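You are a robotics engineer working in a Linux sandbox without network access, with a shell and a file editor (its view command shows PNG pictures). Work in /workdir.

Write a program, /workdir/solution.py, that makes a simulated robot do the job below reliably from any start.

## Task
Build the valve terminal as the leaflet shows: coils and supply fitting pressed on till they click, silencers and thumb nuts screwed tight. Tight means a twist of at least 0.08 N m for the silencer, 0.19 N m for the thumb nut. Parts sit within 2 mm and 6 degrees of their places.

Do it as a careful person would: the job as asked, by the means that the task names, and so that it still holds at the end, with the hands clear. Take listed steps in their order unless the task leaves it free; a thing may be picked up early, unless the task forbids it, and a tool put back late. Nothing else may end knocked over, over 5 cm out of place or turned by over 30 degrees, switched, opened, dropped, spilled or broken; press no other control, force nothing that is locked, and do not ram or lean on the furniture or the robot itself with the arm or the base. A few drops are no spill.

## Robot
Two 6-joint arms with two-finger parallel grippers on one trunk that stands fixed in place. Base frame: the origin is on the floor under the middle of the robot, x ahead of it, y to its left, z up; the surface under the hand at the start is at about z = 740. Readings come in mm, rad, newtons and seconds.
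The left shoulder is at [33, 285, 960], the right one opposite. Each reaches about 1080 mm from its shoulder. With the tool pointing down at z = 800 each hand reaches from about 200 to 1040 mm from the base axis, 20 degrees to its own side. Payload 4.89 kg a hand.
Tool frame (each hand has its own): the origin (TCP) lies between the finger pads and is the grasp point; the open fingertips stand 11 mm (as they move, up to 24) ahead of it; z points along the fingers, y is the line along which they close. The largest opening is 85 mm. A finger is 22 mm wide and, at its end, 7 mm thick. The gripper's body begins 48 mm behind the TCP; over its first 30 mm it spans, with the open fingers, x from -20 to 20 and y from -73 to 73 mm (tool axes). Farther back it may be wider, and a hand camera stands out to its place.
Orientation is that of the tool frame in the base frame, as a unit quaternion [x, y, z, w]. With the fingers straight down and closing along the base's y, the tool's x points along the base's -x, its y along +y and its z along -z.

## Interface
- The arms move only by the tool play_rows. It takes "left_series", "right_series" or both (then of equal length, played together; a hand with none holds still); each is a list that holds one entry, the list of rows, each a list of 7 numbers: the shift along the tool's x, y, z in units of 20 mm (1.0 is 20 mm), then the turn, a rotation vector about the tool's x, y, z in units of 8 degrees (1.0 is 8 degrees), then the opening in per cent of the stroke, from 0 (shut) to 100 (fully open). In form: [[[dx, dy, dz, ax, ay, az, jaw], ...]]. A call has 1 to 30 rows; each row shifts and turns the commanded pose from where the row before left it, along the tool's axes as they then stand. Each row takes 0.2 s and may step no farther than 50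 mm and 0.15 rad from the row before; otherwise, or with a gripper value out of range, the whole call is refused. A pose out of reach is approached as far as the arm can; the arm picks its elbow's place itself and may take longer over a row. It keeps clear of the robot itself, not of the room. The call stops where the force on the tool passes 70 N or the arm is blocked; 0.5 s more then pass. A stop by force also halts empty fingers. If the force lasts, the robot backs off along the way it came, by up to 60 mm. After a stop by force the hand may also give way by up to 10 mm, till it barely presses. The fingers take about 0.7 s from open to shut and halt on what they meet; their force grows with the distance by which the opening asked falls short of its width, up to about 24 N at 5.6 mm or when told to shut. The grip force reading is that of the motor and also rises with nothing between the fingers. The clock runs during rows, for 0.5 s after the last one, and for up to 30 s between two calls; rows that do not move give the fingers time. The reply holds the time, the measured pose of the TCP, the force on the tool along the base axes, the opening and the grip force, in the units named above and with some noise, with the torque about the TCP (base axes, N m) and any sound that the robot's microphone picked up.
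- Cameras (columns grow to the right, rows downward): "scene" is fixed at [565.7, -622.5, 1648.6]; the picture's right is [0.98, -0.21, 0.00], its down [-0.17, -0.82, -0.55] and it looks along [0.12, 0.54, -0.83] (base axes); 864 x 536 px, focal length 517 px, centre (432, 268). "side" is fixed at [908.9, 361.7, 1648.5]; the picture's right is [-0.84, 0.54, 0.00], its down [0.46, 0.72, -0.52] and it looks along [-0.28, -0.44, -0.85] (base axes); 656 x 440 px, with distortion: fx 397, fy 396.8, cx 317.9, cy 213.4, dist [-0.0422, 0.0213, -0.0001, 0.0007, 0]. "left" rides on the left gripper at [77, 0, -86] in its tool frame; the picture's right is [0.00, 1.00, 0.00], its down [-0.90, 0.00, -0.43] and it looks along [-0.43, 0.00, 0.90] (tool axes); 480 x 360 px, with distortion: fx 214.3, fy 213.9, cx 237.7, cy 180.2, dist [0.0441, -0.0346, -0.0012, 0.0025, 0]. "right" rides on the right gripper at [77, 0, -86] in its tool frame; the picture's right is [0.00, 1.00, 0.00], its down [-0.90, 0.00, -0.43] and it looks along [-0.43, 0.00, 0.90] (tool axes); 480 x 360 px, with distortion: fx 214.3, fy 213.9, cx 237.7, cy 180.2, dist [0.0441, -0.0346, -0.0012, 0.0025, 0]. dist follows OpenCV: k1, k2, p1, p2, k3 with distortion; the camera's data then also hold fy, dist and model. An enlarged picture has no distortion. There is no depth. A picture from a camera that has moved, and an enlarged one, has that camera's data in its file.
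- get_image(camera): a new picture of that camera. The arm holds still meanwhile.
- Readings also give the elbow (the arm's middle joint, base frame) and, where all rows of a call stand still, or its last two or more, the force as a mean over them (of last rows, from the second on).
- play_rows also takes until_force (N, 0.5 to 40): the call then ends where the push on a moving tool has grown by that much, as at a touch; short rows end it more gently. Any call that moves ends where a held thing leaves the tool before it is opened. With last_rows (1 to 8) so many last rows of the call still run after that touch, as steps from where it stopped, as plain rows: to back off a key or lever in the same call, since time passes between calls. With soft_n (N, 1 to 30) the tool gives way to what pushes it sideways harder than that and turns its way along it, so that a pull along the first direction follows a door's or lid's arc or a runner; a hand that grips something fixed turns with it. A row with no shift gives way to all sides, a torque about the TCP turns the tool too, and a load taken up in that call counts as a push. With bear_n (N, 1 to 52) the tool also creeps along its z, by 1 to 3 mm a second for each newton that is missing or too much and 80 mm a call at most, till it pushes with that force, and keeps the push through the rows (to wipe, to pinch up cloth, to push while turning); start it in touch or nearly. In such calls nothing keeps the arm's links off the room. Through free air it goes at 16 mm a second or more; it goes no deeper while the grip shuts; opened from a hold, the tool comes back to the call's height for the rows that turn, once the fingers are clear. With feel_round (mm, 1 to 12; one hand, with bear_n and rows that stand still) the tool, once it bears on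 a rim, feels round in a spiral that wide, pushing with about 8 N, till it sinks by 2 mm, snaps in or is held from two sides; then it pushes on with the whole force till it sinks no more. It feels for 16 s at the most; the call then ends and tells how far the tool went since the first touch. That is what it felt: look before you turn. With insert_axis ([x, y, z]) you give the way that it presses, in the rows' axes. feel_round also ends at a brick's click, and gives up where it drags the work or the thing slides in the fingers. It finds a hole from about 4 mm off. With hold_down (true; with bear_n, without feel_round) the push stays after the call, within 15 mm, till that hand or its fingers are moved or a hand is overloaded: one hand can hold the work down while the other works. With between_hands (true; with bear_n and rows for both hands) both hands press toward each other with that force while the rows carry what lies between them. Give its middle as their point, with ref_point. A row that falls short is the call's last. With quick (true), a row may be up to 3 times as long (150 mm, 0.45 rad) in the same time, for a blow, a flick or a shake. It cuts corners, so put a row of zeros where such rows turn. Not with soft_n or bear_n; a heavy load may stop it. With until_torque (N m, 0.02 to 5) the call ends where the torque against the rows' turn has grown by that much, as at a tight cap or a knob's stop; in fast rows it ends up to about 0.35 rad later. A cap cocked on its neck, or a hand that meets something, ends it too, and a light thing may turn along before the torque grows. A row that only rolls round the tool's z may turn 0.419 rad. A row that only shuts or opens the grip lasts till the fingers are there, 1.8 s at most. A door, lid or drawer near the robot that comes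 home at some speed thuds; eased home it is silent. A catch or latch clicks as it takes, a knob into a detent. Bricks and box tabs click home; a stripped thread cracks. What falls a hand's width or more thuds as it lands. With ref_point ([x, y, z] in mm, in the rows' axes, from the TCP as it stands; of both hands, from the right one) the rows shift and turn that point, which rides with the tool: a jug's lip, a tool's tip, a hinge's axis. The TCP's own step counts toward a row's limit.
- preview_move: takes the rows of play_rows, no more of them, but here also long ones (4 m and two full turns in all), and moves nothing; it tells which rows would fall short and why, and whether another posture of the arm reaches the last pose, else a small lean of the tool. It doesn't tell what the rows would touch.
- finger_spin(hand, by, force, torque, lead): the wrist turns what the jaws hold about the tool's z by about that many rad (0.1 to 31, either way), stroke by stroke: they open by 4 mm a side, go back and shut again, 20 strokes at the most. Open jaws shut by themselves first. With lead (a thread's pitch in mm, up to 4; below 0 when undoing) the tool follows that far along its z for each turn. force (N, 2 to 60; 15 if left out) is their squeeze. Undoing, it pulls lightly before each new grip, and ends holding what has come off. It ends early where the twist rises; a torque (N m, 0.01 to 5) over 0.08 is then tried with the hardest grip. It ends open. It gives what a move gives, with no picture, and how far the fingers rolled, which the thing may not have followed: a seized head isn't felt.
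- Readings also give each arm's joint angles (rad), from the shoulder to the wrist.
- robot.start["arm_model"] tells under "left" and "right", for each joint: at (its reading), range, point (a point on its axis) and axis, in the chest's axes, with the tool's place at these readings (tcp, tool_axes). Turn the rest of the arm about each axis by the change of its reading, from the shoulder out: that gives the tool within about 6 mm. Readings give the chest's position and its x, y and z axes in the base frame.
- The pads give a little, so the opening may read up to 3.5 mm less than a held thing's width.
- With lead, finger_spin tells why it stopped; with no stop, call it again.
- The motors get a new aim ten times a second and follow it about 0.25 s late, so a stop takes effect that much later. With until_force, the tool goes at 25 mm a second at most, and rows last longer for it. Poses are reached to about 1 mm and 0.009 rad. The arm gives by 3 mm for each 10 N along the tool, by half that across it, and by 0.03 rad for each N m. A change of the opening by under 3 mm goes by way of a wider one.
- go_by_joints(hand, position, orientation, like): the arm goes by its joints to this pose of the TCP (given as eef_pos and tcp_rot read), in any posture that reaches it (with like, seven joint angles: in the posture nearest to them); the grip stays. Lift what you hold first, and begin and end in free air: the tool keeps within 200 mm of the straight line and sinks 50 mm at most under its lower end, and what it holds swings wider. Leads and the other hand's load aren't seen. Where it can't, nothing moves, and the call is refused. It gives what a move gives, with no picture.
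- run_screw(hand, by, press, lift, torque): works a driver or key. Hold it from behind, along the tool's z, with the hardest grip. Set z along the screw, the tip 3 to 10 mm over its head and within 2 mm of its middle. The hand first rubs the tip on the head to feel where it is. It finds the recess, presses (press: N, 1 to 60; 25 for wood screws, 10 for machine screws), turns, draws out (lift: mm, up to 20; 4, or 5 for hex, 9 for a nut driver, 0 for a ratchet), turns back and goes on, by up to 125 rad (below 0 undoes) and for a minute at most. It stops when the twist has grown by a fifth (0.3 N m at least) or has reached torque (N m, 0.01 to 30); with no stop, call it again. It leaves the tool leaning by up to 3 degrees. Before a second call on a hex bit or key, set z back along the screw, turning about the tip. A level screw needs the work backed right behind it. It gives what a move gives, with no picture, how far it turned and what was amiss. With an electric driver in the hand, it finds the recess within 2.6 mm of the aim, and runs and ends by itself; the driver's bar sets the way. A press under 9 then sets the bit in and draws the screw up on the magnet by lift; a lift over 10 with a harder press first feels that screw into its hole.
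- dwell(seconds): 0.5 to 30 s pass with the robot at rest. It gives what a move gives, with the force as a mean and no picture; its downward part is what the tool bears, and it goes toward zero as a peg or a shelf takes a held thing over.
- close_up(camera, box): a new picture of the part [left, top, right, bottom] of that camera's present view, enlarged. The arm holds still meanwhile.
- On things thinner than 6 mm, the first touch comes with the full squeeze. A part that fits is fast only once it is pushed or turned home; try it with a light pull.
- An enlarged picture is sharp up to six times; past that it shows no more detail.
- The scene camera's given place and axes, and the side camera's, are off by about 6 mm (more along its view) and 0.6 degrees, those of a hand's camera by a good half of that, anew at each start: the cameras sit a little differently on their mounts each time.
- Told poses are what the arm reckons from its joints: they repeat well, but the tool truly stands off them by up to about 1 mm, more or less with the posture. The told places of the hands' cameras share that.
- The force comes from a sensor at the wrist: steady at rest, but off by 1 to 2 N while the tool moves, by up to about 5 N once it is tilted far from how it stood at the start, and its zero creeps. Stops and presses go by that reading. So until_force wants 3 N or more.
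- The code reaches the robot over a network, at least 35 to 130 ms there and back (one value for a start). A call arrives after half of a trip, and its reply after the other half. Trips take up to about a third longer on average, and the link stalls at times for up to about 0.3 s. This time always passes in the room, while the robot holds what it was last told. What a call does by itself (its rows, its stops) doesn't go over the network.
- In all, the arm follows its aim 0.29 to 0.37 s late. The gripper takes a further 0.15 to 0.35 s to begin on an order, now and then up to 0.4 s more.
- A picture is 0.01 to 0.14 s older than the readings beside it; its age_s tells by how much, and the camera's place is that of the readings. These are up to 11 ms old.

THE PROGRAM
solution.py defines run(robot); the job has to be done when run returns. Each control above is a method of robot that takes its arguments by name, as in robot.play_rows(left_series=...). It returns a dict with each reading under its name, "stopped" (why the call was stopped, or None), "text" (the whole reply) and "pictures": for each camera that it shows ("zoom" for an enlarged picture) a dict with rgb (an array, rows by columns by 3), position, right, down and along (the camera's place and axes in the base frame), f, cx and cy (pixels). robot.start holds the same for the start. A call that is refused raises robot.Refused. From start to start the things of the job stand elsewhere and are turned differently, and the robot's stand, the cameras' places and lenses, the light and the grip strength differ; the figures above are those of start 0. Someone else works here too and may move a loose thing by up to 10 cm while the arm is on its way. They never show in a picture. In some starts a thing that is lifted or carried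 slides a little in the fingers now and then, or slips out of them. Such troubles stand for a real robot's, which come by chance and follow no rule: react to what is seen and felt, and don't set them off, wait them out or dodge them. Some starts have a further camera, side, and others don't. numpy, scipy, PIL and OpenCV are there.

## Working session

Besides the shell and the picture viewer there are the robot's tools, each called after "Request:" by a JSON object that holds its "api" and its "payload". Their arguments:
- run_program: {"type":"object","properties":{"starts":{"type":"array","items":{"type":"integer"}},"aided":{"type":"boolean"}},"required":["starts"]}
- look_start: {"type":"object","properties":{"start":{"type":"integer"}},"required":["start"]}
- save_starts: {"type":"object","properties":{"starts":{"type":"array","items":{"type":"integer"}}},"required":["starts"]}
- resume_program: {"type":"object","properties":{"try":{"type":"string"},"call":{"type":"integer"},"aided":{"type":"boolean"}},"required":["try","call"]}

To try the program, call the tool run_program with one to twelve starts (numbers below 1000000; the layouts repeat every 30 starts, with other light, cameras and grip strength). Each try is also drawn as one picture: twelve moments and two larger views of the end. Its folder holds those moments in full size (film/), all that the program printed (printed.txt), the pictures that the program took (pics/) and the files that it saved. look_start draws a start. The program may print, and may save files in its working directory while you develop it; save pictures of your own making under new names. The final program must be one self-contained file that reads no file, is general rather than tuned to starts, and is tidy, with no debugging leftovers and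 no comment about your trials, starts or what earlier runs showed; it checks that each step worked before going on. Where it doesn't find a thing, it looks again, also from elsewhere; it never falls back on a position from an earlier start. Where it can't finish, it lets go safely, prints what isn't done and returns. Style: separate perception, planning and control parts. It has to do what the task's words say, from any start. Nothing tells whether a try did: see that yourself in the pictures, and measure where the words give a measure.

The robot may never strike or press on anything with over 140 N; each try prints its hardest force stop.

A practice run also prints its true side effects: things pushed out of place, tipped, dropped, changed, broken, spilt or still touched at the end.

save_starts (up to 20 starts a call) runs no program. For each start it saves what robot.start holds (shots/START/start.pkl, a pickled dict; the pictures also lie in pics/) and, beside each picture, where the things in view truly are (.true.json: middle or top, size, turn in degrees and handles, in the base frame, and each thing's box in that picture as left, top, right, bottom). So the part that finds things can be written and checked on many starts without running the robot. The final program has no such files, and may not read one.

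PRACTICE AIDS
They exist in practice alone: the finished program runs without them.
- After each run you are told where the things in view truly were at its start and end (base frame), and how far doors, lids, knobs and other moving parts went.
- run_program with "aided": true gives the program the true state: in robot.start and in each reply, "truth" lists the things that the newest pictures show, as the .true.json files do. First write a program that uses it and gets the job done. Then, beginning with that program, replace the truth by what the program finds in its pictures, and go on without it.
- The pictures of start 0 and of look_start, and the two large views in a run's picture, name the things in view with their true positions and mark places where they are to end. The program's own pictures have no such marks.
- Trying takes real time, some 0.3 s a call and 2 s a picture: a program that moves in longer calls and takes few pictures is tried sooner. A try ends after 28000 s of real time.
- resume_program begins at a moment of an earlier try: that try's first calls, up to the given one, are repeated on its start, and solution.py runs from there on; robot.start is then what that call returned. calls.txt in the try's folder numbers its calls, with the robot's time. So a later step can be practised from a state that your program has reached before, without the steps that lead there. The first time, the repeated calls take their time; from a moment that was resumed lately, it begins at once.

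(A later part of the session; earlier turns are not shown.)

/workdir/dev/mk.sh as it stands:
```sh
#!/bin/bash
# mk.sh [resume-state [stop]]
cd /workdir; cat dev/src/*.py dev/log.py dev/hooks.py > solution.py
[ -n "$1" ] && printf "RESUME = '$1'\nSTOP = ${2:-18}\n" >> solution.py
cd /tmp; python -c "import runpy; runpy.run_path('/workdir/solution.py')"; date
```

View /workdir/runs/033_start198/film.png

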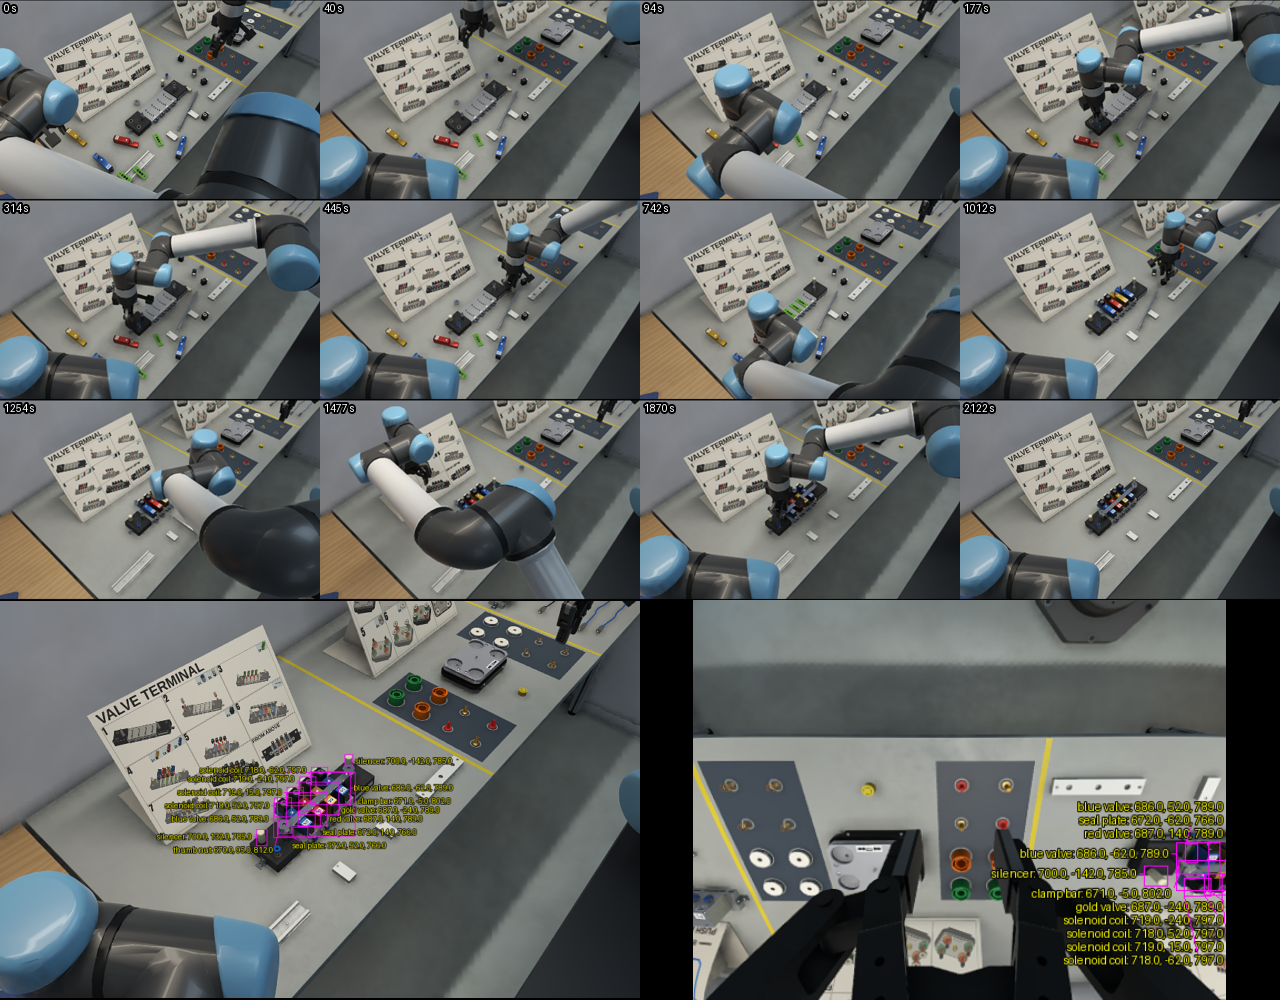

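```bash
cd /workdir/dev; cat lg.sh; ./lg.sh 033_start198 445 70 | cut -c1-260
```

```text
#!/bin/bash
# lg.sh run call lines [all] : log from that attempt on
awk "/== call $2 /,0" /workdir/runs/$1/log.txt | { [ -n "$4" ] && cat || grep -E -v '^   #[0-9]+ [0-9]+s [lr] [0-9]+ '; } | sed "s/{'by'.*'torque'://; s/stopped: //; s/{'until_force': /{/; s/stopped in row/row/; s/ \+/ /g; s/hand didn.t get to its place//" | cut -c1-${W:-150} | head -$3; echo
```

```bash
cd /workdir/dev; grep "== call" ../runs/033_start198/log.txt | tail -9; c=$(grep "== call" ../runs/033_start198/log.txt | grep "built 15" | head -1 | awk '{print $3}'); W=220 ./lg.sh 033_start198 $c 70
```

```text
== call 393 built 13 sim 1003s real 1043s cpu 172s
== call 411 built 14 sim 1037s real 1075s cpu 173s
== call 429 built 15 sim 1072s real 1117s cpu 174s
== call 456 built 15 sim 1147s real 1178s cpu 194s
== call 472 built 15 sim 1188s real 1235s cpu 228s
== call 576 built 15 sim 1618s real 1675s cpu 481s
== call 602 built 16 sim 1665s real 1705s cpu 489s
== call 635 built 17 sim 1888s real 1845s cpu 492s
== call 674 built 18 sim 2117s real 1982s cpu 495s
== call 429 built 15 sim 1072s real 1117s cpu 174s
look d92 clamp bar[559. -80. 770.]t83s0.65 moved [ 36.1 -135. 21.6 -4.3 -14.6 -59. ] True
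look d93 clamp bar[572. -81. 748.]t49s0.78 moved [ 13.3 -1.1 -23.7 21. -29.4 6.8] True
look d94 clamp bar[572. -81. 747.]t48s0.70 moved [-0.1 0. -0.8 -0. -0.5 0. ] True
pick clamp bar left relay to [499. -11. 740.] tilt 0 w 16 35.97 lean 1 cost 25 rough
hold d95 [-19.1 4.2 8.5 0.1 -66.1 -0.2] False 0.46
== call 456 built 15 sim 1147s real 1178s cpu 194s
look d96 clamp bar[515. -8. 737.]t66s0.70 moved [0. 0. 0. 0. 0. 0.] True
pick clamp bar left relay to [499. -11. 740.] tilt 0 w 16 30.0 lean 40 cost 39 
!! Trouble: the fingers missed the clamp bar
review d97 [509. -8.] 2 22s GONE clamp bar
== call 472 built 15 sim 1188s real 1235s cpu 228s
review d98 [515. -8.] 2 21s
stray clamp bar[518. -11. 744.]t101s0.62 44s
review d99 [518. -11.] 3 21s
stray clamp bar[499. -9. 746.]t89s0.63 45s
review d100 [542. -5.] 2 19s
review d101 [692. -5.] 2 8s
review d102 [ 542. -185.] 2 8s
review d103 [542. 175.] 2 10s
review d104 [ 692. -185.] 2 6s
review d105 [692. 175.] 2 6s
review d106 [842. -5.] 2 6s
review d107 [ 542. -365.] 2 0s
review d108 [543. 355.] 2 0s
review d109 [ 842. -185.] 2 2s
review d110 [842. 175.] 2 3s
review d111 [ 692. -365.] 2 1s
review d112 [693. 355.] 2 1s
review d113 [ 842. -365.] 2 3s
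review d114 [843. 355.] 2 1s
stray clamp bar[498. -8. 747.]t103s0.69 33s
look d115 clamp bar[500. -10. 747.]t101s0.78 moved [ 1.1 -8.5 0.8 0.1 -3.1 179.9] True
look d116 clamp bar[500. -9. 748.]t90s0.77 moved [ 0.1 0.9 0.1 10.5 0.3 0. ] True
pick clamp bar right relay to [499. -14. 746.] tilt 54 w 6 20.0 lean 0 cost 21 
hold d117 [0. 0.1 0. 0. 0.2 0.2] True 0.86
== call 576 built 15 sim 1618s real 1675s cpu 481s
look d118 clamp bar[500. -18. 742.]t0s0.84 moved [ 0.1 -3.8 -7.6 53.8 -0.3 -0.2] True
pick clamp bar right final w 16 30.0 lean 0 cost 2 
hold d119 [-0. 0.2 -0. 0. -0.5 -0.1] True 0.59
base d120 [-0.1 0.2 0.1 0. -0. -0.1] 0.66
in clamp bar True [ 0.3 0.4 -0. ] calls 3
base d121 [-0.4 0.1 0.1 0. -0. -0.1] 0.62
confirm d122 clamp bar [ 0.8 0.4 0. -0. -0. 0.1] 0.81
== call 602 built 16 sim 1665s real 1705s cpu 489s
look d123 thumb nut[ 677. -328. 747.]t0s0.88 moved [ -0.3 0.1 0. 0. 0. -44.7] True
pick thumb nut right final w 24.5 38.5 lean 0 cost 2 
hold d124 [-0.1 -0.2 -0.1 0.9 -2.2 0.9] True 0.78
base d125 [ 0. 0.6 0. -0.1 -0.1 -0. ] 0.74
in thumb nut True [-0.1 -0.6 6.6] calls 2
 #621 1764s r finger_spin 0.245, 'lead': 1.0} [670.5 94.5 835.4] F [-0.8 -1.1 -0.2] Tz 0.02 w 37.5 fingers rolled: 16.057 / strokes: 6
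 #624 1831s r finger_spin 0.245, 'lead': 1.0} [670.4 94.4 833.4] F [-0.2 -0.9 0.1] Tz 0.01 w 37.5 fingers rolled: 15.708 / strokes: 6
 #628 1870s r finger_spin 0.245, 'lead': 1.0} [670.6 94.9 834.1] F [-0.7 -1.3 -0.1] Tz 0.03 w 37.3 fingers rolled: 3.526 / strokes: 4 / the twist at the wrist rose to the torque asked for
 #631 1885s r finger_spin 0.22, 'lead': 1.0} [670.5 94.9 835.1] F [-0.6 -1.1 0.7] Tz 0.02 w 36.3 fingers rolled: 0.0 / strokes: 2 / the twist at the wrist rose to the torque asked for
base d126 [ 0.4 0.2 -0.2 -0.1 -0.1 0.1] 0.7
confirm d127 thumb nut [ 0.6 0.1 -0. 0. -0. 26.8] 0.65
== call 635 built 17 sim 1888s real 1845s cpu 492s
look d128 thumb nut[764. 37. 747.]t0s0.75 moved [ 0.4 0.1 0. -0. -0. -88.3] True
pick thumb nut right final w 24.5 38.5 lean 0 cost 0 
hold d129 [ 0. 0.3 -0.1 -1.4 -1.8 -0.7] True 0.84
base d130 [-0.3 0.2 -0.2 0.1 -0.1 0.1] 0.67
in thumb nut True [0.1 0.1 6.8] calls 3
 #660 1992s r finger_spin 0.245, 'lead': 1.0} [ 669.9 -105.5 834.2] F [-0.2 -0.9 0.1] Tz 0.04 w 37.5 fingers rolled: 15.882 / strokes: 6
 #664 2060s r finger_spin 0.245, 'lead': 1.0} [ 669.5 -105.2 834.5] F [-0.8 -0.8 0.3] Tz 0.02 w 37.5 fingers rolled: 15.708 / strokes: 6
 #667 2098s r finger_spin 0.245, 'lead': 1.0} [ 670.1 -105.3 834.9] F [-0.9 -1. 0.5] Tz 0.03 w 37.5 fingers rolled: 3.979 / strokes: 4 / the twist at the wrist rose to the torque asked for
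 #670 2114s r finger_spin 0.22, 'lead': 1.0} [ 670.1 -105.3 835.1] F [-0.3 -0.6 -0.2] Tz 0.0 w 37.5 fingers rolled: 0.0 / strokes: 2 / the twist at the wrist rose to the torque asked for
base d131 [-0.4 0.1 0. 0. -0.1 0.1] 0.7
confirm d132 thumb nut [ 0.2 0.3 -0. 0. 0. -23.1] 0.81
== call 674 built 18 sim 2117s real 1982s cpu 495s
!! The valve terminal is built.
```

```bash
cd /workdir/dev; cat src/4b_plan.py
```

```text
class Relief:
    """How high things stand over each square mm round the manifold."""

    SIZE = np.array([850, 1400])

    def __init__(self, bench, things, ground=None):
        self.corner = bench[:2, 3] - (350, 700)
        self.maps = {0: np.full(self.SIZE, BENCH_Z, np.float32) if ground is None else ground.maps[0].copy()}
        for body, pose in things:
            for solid in body.solids:
                self.add(Body([solid]), pose)

    def add(self, body, pose):
        corners = apply(pose, body.corners)[:, :2] - self.corner
        low, high = (np.int32(np.clip(bound, 0, self.SIZE)) for bound in (corners.min(0), corners.max(0) + 1))
        points = grid(*(np.arange(a, b) + 0.5 + c for a, b, c in zip(low, high, self.corner)), [BENCH_Z])
        eye = apply(pose, body.middle) + 1e5 * UP
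        rays = unit(points - eye)
        tops = eye[2] + rays[:, 2] * body.cast(apply(inverse(pose), eye), rays @ pose[:3, :3])[0]
        window = self.maps[0][low[0]:high[0], low[1]:high[1]]
        window[:] = np.maximum(window, tops.reshape(window.shape))

    def headroom(self, points, margin):
        """How far the points stay above everything within margin mm of them."""
        if margin not in self.maps:
            kernel = disc(margin) if margin < 10 else np.ones((2 * margin + 1,) * 2)
            self.maps[margin] = cv2.dilate(self.maps[0], kernel)
        i, j = np.clip(points[:, :2] - self.corner, 0, self.SIZE - 1).astype(int).T
        return np.min(points[:, 2] - self.maps[margin][i, j])

    def clears(self, tool, opening, margin, above=-1.5):
        """Whether the fingers and the hand keep off everything."""
        return (self.headroom(apply(tool, finger_points(round(opening))), margin) > above and
                self.headroom(apply(tool, HAND.skin), max(margin, 10)) > max(above, 4))

    def free_spots(self, bench):
        """Places on this workstation's bare bench, each with how far it is to the next thing."""
        room = cv2.distanceTransform(np.uint8(self.maps[0] < BENCH_Z + 1), cv2.DIST_L2, 3)
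        points = apply(bench, grid(np.arange(-185, 150, 12), np.arange(-330, 380, 12), [0]))
        return points, room[tuple(np.int32(points[:, :2] - self.corner).T)]


class World:
    """What is known to be on the bench."""

    def __init__(self, manifold, leaflet):
        self.manifold, self.leaflet, self.bench, self.parts = manifold, leaflet, bench_under(manifold), []
        self.fixed = [Placed(MANIFOLD, manifold)]
        self.fixed += [Placed(body, self.bench) for body in (RACKS, MARKINGS, NEXT_STATION)]
        for pose in (leaflet, self.bench @ NEXT_LEAFLET):
            self.fixed += [Placed(LEAFLET, pose), Placed(LEAFLET_FOOT, pose @ inverse(LEAFLET_LEAN))]
        self.ground = Relief(self.bench, self.fixed)

    def take_in(self, seen):
        """Takes a sighting for the nearest part of its kind that isn't known."""
        missing = [part for part in self.parts if part.kind is seen.kind and not part.known]
        min(missing, key=lambda part: norm(part.middle - seen.middle)).update(seen)

    def placed_parts(self, *but):
        return [part.placed for part in self.parts if part.known and part not in but]

    def things(self, *but):
        return self.fixed + self.placed_parts(*but)

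    def relief(self, *but):
        return Relief(self.bench, self.placed_parts(*but), self.ground)


@lru_cache(maxsize=None)
def finger_points(opening):
    points = fingers(opening).skin
    return points[points[:, 2] > -47]


def reaches(kinematics, relief, tool, spare=0.0):
    """Whether the arm gets there with its wrist joints well clear of everything."""
    posture = kinematics.posture(tool)
    joints = np.array([posture.wrist, posture.wrist - kinematics.wrist_length * posture.forward, posture.forearm_end])
    own_side = tool[1, 3] * np.sign(kinematics.base[1]) > -250
    return own_side and kinematics.spare(tool) > spare and relief.headroom(joints, 50) > 65


def route(kinematics, relief, start, end, opening, load):
    """Poses that lead up from start and across, with room to spare, to over end. load: points that ride along."""
    points = np.concatenate([finger_points(round(opening))[::3], load])

    def roomy(tool):
        return (apply(tool, points)[:, 2].min() > BENCH_Z + 46 and relief.headroom(apply(tool, points), 16) > 10 and
                relief.headroom(apply(tool, HAND.skin), 16) > 10 and reaches(kinematics, relief, tool, -2))

    for height in min(start[2, 3], end[2, 3]) + np.arange(0, 400, 12):
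        over_start, over_end = (raised(pose, max(0, height - pose[2, 3])) for pose in (start, end))
        if all(roomy(kinematics.pulled_in(pose)) for pose in [over_start, *kinematics.line(over_start, over_end, 20)]):
            legs = [kinematics.line(start, over_start, 25), [over_start], kinematics.line(over_start, over_end, 40)]
            return [kinematics.pulled_in(pose) for leg in legs for pose in leg]
    return None


def viewpoint(kinematics, relief, target, distance, yaw, slant, aside=14):
    """A pose of the tool from which its camera sees the target past the fingers, as near as can be to that
    yaw and that slant from the vertical; aside is the angle between the tool and the line of sight."""
    choices = itertools.product(range(-120, 121, 15), range(0, 43, 6), (0, 8))
    for more_yaw, more_slant, less_aside in sorted(choices, key=lambda c: abs(c[0]) / 3 + c[1] + 0.7 * c[2]):
        tool = pointing_down(yaw + more_yaw, slant + more_slant - aside + less_aside)
        sight = (tool @ turn("y", less_aside - aside))[:3, 2]
        tool[:3, 3] = target - distance * sight - tool[:3, :3] @ CAMERA_MOUNT[:3, 3]
        if reaches(kinematics, relief, tool, 3) and relief.clears(tool, FULL_OPENING, 16, 30):
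            return tool
    return None


# pose: the part's once the fingers are shut, with the turn about its axis that the grasp is for.
# exact: the pads come down flat on the part; otherwise they turn it as they shut.
Grasp = namedtuple("Grasp", "pose tool width opening exact cost")
Transfer = namedtuple("Transfer", "arm grasp target final cost")


def tools_for(grip, pose, rough):
    """Poses of the tool for that grip, with their costs; rough ones are off its middle or shallow."""
    axis = pose[:3, :3] @ grip.axis
    along = unit(np.cross(axis, pose[:3, 2] if tilt(pose) < 30 else UP))
    frame = make_pose(apply(pose, grip.middle), np.c_[along, axis, np.cross(along, axis)])
    offsets, bites = ((0, -6, 6), {grip.bite, min(grip.bite, 2.2)}) if rough else ((0,), (grip.bite,))
    for side, pitch, offset, bite in itertools.product((0, 180), range(-60, 61, 10), offsets, bites):
        pad_depth = 5 + 6 * (abs(np.sin(np.radians(pitch))) + np.cos(np.radians(pitch)))
        tool = frame @ shift(offset, 0, pad_depth - bite) @ pointing_down(side, pitch)
        if tilt(tool) > 118:
            cost = 0.4 * (180 - tilt(tool)) + 3 * abs(offset) + 5 * (grip.bite - bite)
            yield tool @ shift(0, 0, 11 - tip_reach(grip.width)), cost


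def ways_to_shut(grip, pose, rough):
    """The part's poses once the fingers are shut, each with the mm of extra opening that it takes:
    for fingers that lean with the part, and for level ones."""
    axis = pose[:3, :3] @ grip.axis
    if abs(axis[2]) < 0.5 and (rough or grip.axis.max() == 1):
        yield pose, 0.0
    if rough and 0.15 < abs(axis[2]) < 0.8:
        yield swing(axis, axis * (1, 1, 0), apply(pose, grip.middle)) @ pose, 8 * abs(axis[2])


def grasps(kind, pose, relief, rough):
    """All grasps of a part at that pose for which the fingers have room."""
    for variant, (rank, grip) in itertools.product(variants(kind, pose), enumerate(kind.grips)):
        for held, extra in ways_to_shut(grip, variant, rough):
            exact = not extra and grip.axis.max() == 1
            for tool, cost in tools_for(grip, held, rough):
                for crowding, (gap, margin) in enumerate(((7, 5), (5, 3), (3.5, 2), (2.5, 1))):
                    opening = min(FULL_OPENING, grip.width + extra + 2 * gap)
                    if relief.clears(tool, opening, margin) and relief.clears(tool, grip.width, margin):
                        cost += 4 * rank + 3 * crowding ** 2 + 20 * (not exact)
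                        yield Grasp(held, tool, grip.width, opening, exact, cost)
                        break


def carried(grasp, target):
    """The pose of the tool when the grasped part is at the target."""
    return target @ inverse(grasp.pose) @ grasp.tool


def strain(kinematics, tool):
    """A cost for a stretched arm and a wrist that is rolled far."""
    return 6 * ramp(kinematics.spare(tool), 50, 0) + abs(kinematics.posture(tool).roll) / 60


def reachable_grasps(part, relief, arms, rough=False):
    """(cost, arm, grasp), best first; a grasp near to where the hand is now comes a little cheaper."""
    options = []
    for grasp, arm in itertools.product(grasps(part.kind, part.pose, relief, rough), arms):
        if reaches(arm.kinematics, relief, grasp.tool) and arm.kinematics.spare(raised(grasp.tool, 25)) > 0:
            way = norm(grasp.tool[:2, 3] - arm.aim[:2, 3]) / 150 + norm(grasp.tool[:3, 0] - arm.aim[:3, 0]) * 2
            options.append((grasp.cost + strain(arm.kinematics, grasp.tool) + way, arm, grasp))
    return sorted(options, key=lambda option: option[0])


def plan_direct(part, goal, relief, arms, most_lean):
    """The best transfer that takes the part straight to its goal, or None."""
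    best = None
    for cost, arm, grasp in reachable_grasps(part, relief, arms):
        lean = angle_between(grasp.tool[:3, 2], -grasp.pose[:3, 2])
        if lean > most_lean or (best and cost > best.cost):
            continue
        for target in variants(part.kind, goal):
            tool = carried(grasp, target)
            turned_round = angle_between(grasp.pose[:3, 0], target[:3, 0]) > 120
            total = cost + strain(arm.kinematics, tool) + 0.3 * lean + 10 * turned_round
            if best and total > best.cost or not reaches(arm.kinematics, relief, raised(tool, 45)):
                continue
            for crowding, margin in enumerate((5, 3, 1)):
                if all(relief.clears(tool, grasp.width + gap, margin) for gap in (0, 3)):
                    if not best or total + 2 * crowding < best.cost:
                        best = Transfer(arm, grasp, target, True, total + 2 * crowding)
                    break
    return best


def relay_spots(part, goal, relief, arms, bench):
    """Free spots that the arm nearer to the goal reaches with ease, best first, each with a cost."""
    builder = min((arm.kinematics for arm in arms), key=lambda kinematics: norm(kinematics.base - goal[:3, 3]))
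    points, room = relief.free_spots(bench)
    spare = np.array([builder.spare(shift(*point) @ raised(pointing_down(), 80)) for point in points])
    usable = (room > 24) & (spare > 0) & (points[:, 1] * np.sign(builder.base[1]) > -220)
    points, room = points[usable], room[usable]
    costs = 40 * ramp(room, 55, 24) + (norm(points - part.middle) + norm(points - goal[:3, 3])) / 60
    spots = []
    for index in np.argsort(costs):
        if all(norm(points[index] - spot) > 35 for spot, _ in spots):
            spots.append((points[index], costs[index]))
    return spots


def leads_to(grasp, target):
    """Whether the hand stays above the bench when it puts the part down like that."""
    tool = carried(grasp, target)
    return (tilt(tool) > 118 and apply(tool, finger_points(round(grasp.width + 6)))[:, 2].min() > BENCH_Z - 1.5 and
            apply(tool, HAND.skin)[:, 2].min() > BENCH_Z + 4)


def can_be_raised(part, relief, arms):
    """Whether a hand can turn the part into a rest that is nearer to upright."""
    targets = [resting(part.kind.body, rest) for rest in part.kind.rests if tilt(rest.turn) < tilt(part.pose) - 30]
    return any(leads_to(grasp, target) and reaches(arm.kinematics, relief, raised(grasp.tool, 25), 30)
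               for _, arm, grasp in reachable_grasps(part, relief, arms, rough=True) for target in targets)


def plan_relay(part, spots, relief, arms, is_handy):
    """A transfer to one of the spots: upright and handy if that can be done, else in a rest from which the next
    transfer can raise the part, else just as it hangs. None if there is none."""
    kind, body = part.kind, part.kind.body
    options = reachable_grasps(part, relief, arms, rough=True)
    rests = sorted((rest for rest in kind.rests if not rest.height), key=lambda rest: tilt(rest.turn))
    as_it_hangs = [Rest(make_pose((0, 0, 0), grasp.pose[:3, :3])) for _, _, grasp in options[:1]]
    for number, rest in enumerate(rests + as_it_hangs):
        turns = [resting(body, rest, yaw) for yaw in range(0, 360, 30)]

        @lru_cache(maxsize=None)
        def suits(spot_number, turn_number):
            there = Part(kind, shift(*spots[spot_number][0][:2]) @ turns[turn_number])
            if relief.headroom(apply(there.pose, body.skin), 10) < -0.5:
                return False
            if number == 0:
                return bool(is_handy(there))
            return number == len(rests) or tilt(rest.turn) < 80 or can_be_raised(there, relief, arms)

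        fitting = itertools.islice((option for option in options if leads_to(option[2], turns[0])), 40)
        for (cost, arm, grasp), (spot_number, (spot, _)) in sorted(
                itertools.product(fitting, enumerate(spots)), key=lambda option: option[0][0] + option[1][1][1]):
            targets = [shift(*spot[:2]) @ pose for pose in turns]
            for turn_number in np.argsort([strain(arm.kinematics, carried(grasp, target)) for target in targets]):
                tool = carried(grasp, targets[turn_number])
                if (reaches(arm.kinematics, relief, tool, 20) and relief.clears(tool, grasp.width + 6, 5) and
                        suits(spot_number, turn_number)):
                    return Transfer(arm, grasp, targets[turn_number], False, cost)
    return None


def can_slide(part, way, things):
    """Whether the part can be shifted by the vector way without running into the things."""
    steps = [Placed(part.kind.body, shift(*share * way) @ part.pose) for share in np.linspace(0, 1, 8)]
    gaps = np.array([[gap_between(step, thing) for thing in things] for step in steps])
    return bool((gaps > np.minimum(gaps[0], 0) - 1.5).all())


def tools_on_top(part, bench):
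    """Poses, best first, in which the shut fingertips rest on the part."""
    skin = apply(part.pose, part.kind.body.skin)
    top = make_pose((*part.middle[:2], skin[norm((skin - part.middle)[:, :2]) < 10, 2].max()), bench[:3, :3])
    leans, offsets = (sorted(grid(values, values), key=norm) for values in (range(-24, 25, 12), (-5, 0, 5)))
    for (pitch, roll), offset, yaw in itertools.product(leans, offsets, (0, 90, -90)):
        pose = top @ shift(*offset) @ turn("y", pitch) @ turn("x", roll) @ pointing_down(yaw)
        yield pose @ shift(0, 0, -tip_reach(0))


def plan_drag(part, world, arms):
    """A transfer in which shut fingertips drag the part to where it can be grasped, or None."""
    relief = world.relief(part)
    for length, angle in itertools.product((30, 50, 75), (0, 90, 180, 270, 45, 135, 225, 315)):
        direction = (world.bench @ turn("z", angle))[:3, 0]
        target = shift(*length * direction) @ part.pose
        if not (can_slide(part, length * direction, world.things(part)) and
                reachable_grasps(Part(part.kind, shift(*-5 * direction) @ target), relief, arms)):
            continue
        for tool, arm in itertools.product(tools_on_top(part, world.bench), arms):
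            way = (shift(*step * direction) @ tool for step in range(0, length + 1, 5))
            if all(relief.clears(pose, 0, 2) and reaches(arm.kinematics, relief, pose) for pose in way):
                return Transfer(arm, Grasp(part.pose, tool, 0, 0, False, 0), target, False, 0)
    return None


def plan_set_down(part, hold, arm, spots, relief):
    """Where to put a part that is held but can't be built in: upright if that can be done, else as it hangs."""
    axes = make_pose((0, 0, 0), part.pose[:3, :3])
    for way_up, (spot, _), yaw in itertools.product((swing(axes[:3, 2], UP) @ axes, axes), spots,
                                                    (0, 30, -30, 60, -60, 90, -90)):
        target = resting(part.kind.body, Rest(way_up), yaw, spot)
        tool = target @ inverse(hold)
        if (reaches(arm.kinematics, relief, tool, 20) and relief.clears(raised(tool, 2), arm.opening + 8, 5) and
                relief.headroom(apply(target, part.kind.body.skin), 10) > -0.5):
            return target
    return None
```

```bash
cd /workdir/runs; for d in *_start{18,48,78,108,138,168}; do [ -f $d/log.txt ] && { echo "-- $d"; grep -E -A1 "pick clamp bar" $d/log.txt | grep -v "^--" | cut -c1-130 | head -12; }; done; echo; grep -h -B1 -A1 " rough" 02[2-9]*/log.txt 033*/log.txt | grep -v "^--" | cut -c1-120 | tail -60
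```

```text
-- 019_start18
pick clamp bar right relay to [498.  -9. 746.] tilt 54 w 6 24.7 lean 0 cost 45 rough
   #439 1078s r 4  [ 577.6 -109.9  810.1] F [0.1 0.1 0.7] Tz 0.02 w 24.4 
pick clamp bar right final w 16 30.0 lean 0 cost 1 
   #455 1112s r 4  [491.9  -1.7 814.3] F [ 0.6 -0.1 -0.3] Tz 0.02 w 30.0 
-- 023_start108
pick clamp bar right final w 16 30.0 lean 0 cost 15 
   #461 1255s r 4  [560.6 -35.1 813.5] F [-0.5 -0.1  0.2] Tz -0.01 w 30.3 
-- 031_start108
pick clamp bar left relay to [486. -23. 740.] tilt 0 w 16 36.29 lean 1 cost 25 rough
-- 032_start108
pick clamp bar left relay to [487. -24. 746.] tilt 54 w 6 24.64 lean 0 cost 45 rough
-- 024_start138
pick clamp bar right relay to [499. -12. 740.] tilt 0 w 16 36.38 lean 3 cost 27 rough
   #559 1400s r 4  [ 577.9 -101.4  808. ] F [-0.2  0.7  0.1] Tz 0.03 w 36.4 
pick clamp bar right relay to [499.   0. 740.] tilt 0 w 16 30.0 lean 30 cost 30 
   #576 1439s r 4  [492.4 -10.3 818.6] F [ 0.5  0.2 -1.4] Tz 0.01 w 30.0 
pick clamp bar right relay to [499. -14. 746.] tilt 54 w 6 20.0 lean 4 cost 22 
   #591 1475s r 4  [497.6  -8.6 821.4] F [-0.3  0.4  0.4] Tz 0.02 w 20.4 
pick clamp bar right final w 16 30.0 lean 0 cost 2 
   #606 1507s r 4  [500.  -19.1 814.6] F [-0.9  0.8 -0.2] Tz 0.02 w 30.0 
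-- 026_start168
-- 027_start168

look d75 coil[1060. -159.  754.]t0s0.78 moved [ 1.5 -0.3  0.   0.  -0.   2.5] True
pick coil right relay to [ 795. -122.  740.] tilt 0 w 35 49.0 lean 30 cost 54 rough
   #366 877s r 5  [1052.9 -158.6  811.1] F [ 0.2 -1.   0.5] Tz 0.05 w 49.3 
look d13 silencer[ 645. -174.  748.]t90s0.57 moved [-0.5 -0.4 -0.  -0.  -0.  -0.3] True
pick silencer right relay to [ 637. -174.  748.] tilt 90 w 0 0 lean 0 cost 0 rough
   #111 317s r 4  [ 645.5 -179.1  818.5] F [ 0.2  0.  -0.3] Tz 0.0 w 0.0 
look d16 silencer[ 641. -174.  748.]t90s0.57 moved [ -0.5  -0.4   2.4 -19.8  -4.2   0.8] True
pick silencer right relay to [ 633. -174.  748.] tilt 90 w 0 0 lean 0 cost 0 rough
   #126 367s r 4  [ 641.5 -178.7  818.2] F [-0.5 -0.2 -0.5] Tz 0.0 w 0.0 
look d75 coil[1061. -159.  754.]t0s0.78 moved [ 1.1 -1.4  0.   0.  -0.   0.9] True
pick coil right relay to [ 796. -122.  740.] tilt 0 w 35 49.0 lean 30 cost 54 rough
   #378 893s r 4  [1054.2 -158.4  811. ] F [ 0.7 -0.7  0.1] Tz 0.08 w 49.6 
look d14 silencer[ 646. -175.  748.]t90s0.56 moved [ -0.9   0.2   4.1  -3.9 -10.    0.6] True
pick silencer right relay to [ 668. -205.  748.] tilt 90 w 0 0 lean 0 cost 0 rough
   #123 355s r 4  [ 646.1 -179.3  818.2] F [ 0.1  0.9 -0.6] Tz 0.02 w 0.0 
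look d27 silencer[ 647. -174.  748.]t90s0.55 moved [-0.1 -0.2  0.   0.  -0.  -0.1] True
pick silencer right relay to [ 669. -205.  748.] tilt 90 w 0 0 lean 0 cost 0 rough
   #174 512s r 4  [ 647.4 -179.2  817.9] F [0.3 0.2 0.1] Tz 0.04 w 0.0 
look d113 clamp bar[572. -82. 750.]t53s0.86 moved [ 1.1 -0.9 -0.   0.   0.  -0.2] True
pick clamp bar right relay to [499. -12. 740.] tilt 0 w 16 36.38 lean 3 cost 27 rough
   #559 1400s r 4  [ 577.9 -101.4  808. ] F [-0.2  0.7  0.1] Tz 0.03 w 36.4 
look d14 silencer[ 646. -175.  748.]t90s0.60 moved [-0.6  0.5  0.   0.   0.  -0.2] True
pick silencer right relay to [ 667. -205.  748.] tilt 90 w 0 0 lean 0 cost 0 rough
   #72 373s r 4  [ 645.7 -179.5  817.7] F [ 0.1 -0.2  0.4] Tz 0.01 w 0.0 
look d89 coil[787.  -5. 750.]t90s0.73 moved [ 0.2  1.5 -0.5 -0.1  0.1  1.9] True
pick coil left relay to [763. -98. 740.] tilt 0 w 35 53.12 lean 30 cost 69 rough
   #468 1164s l 4  [791.5   2.4 810.8] F [-0.9  0.3 -0.9] Tz 0.11 w 53.2 
look d14 silencer[ 646. -175.  748.]t90s0.59 moved [ 0.  -0.  -0.  -0.  -0.  -0.9] True
pick silencer right relay to [ 638. -175.  748.] tilt 90 w 0 0 lean 0 cost 0 rough
   #119 346s r 4  [ 646.5 -179.7  817.4] F [-1.2 -0.6  0.8] Tz 0.04 w 0.0 
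look d17 silencer[ 643. -175.  748.]t90s0.59 moved [ -0.4  -0.4   1.9 -12.   -3.3   0.5] True
pick silencer right relay to [ 634. -176.  748.] tilt 90 w 0 0 lean 0 cost 0 rough
   #135 394s r 4  [ 642.6 -179.5  817.8] F [-0.3  0.   0.6] Tz 0.01 w 0.0 
look d94 clamp bar[572. -81. 747.]t48s0.70 moved [-0.1  0.  -0.8 -0.  -0.5  0. ] True
pick clamp bar left relay to [499. -11. 740.] tilt 0 w 16 35.97 lean 1 cost 25 rough
   #446 1125s l 6  [ 577.5 -100.9  818.2] F [0.7 0.5 0.1] Tz -0.01 w 36.3 
look d80 coil[1060. -159.  754.]t0s0.78 moved [-0.8  2.1 -0.   0.  -0.   0.7] True
pick coil right relay to [ 796. -122.  740.] tilt 0 w 35 49.0 lean 30 cost 54 rough
   #433 1032s r 4  [1052.4 -158.7  810.9] F [-0.1  0.8 -0.8] Tz -0.02 w 49.6 
```

```bash
cd /workdir/dev; sed -i 's/if rough and 0.15 < abs(axis\[2\]) < 0.8:/if rough and 0.15 < abs(axis[2]) < 0.72:/' src/4b_plan.py; grep -n "0.72" src/4b_plan.py; rm -rf src_033; cp -r src src_033; ./mk.sh
```

```text
138:    if rough and 0.15 < abs(axis[2]) < 0.72:
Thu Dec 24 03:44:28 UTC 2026
```

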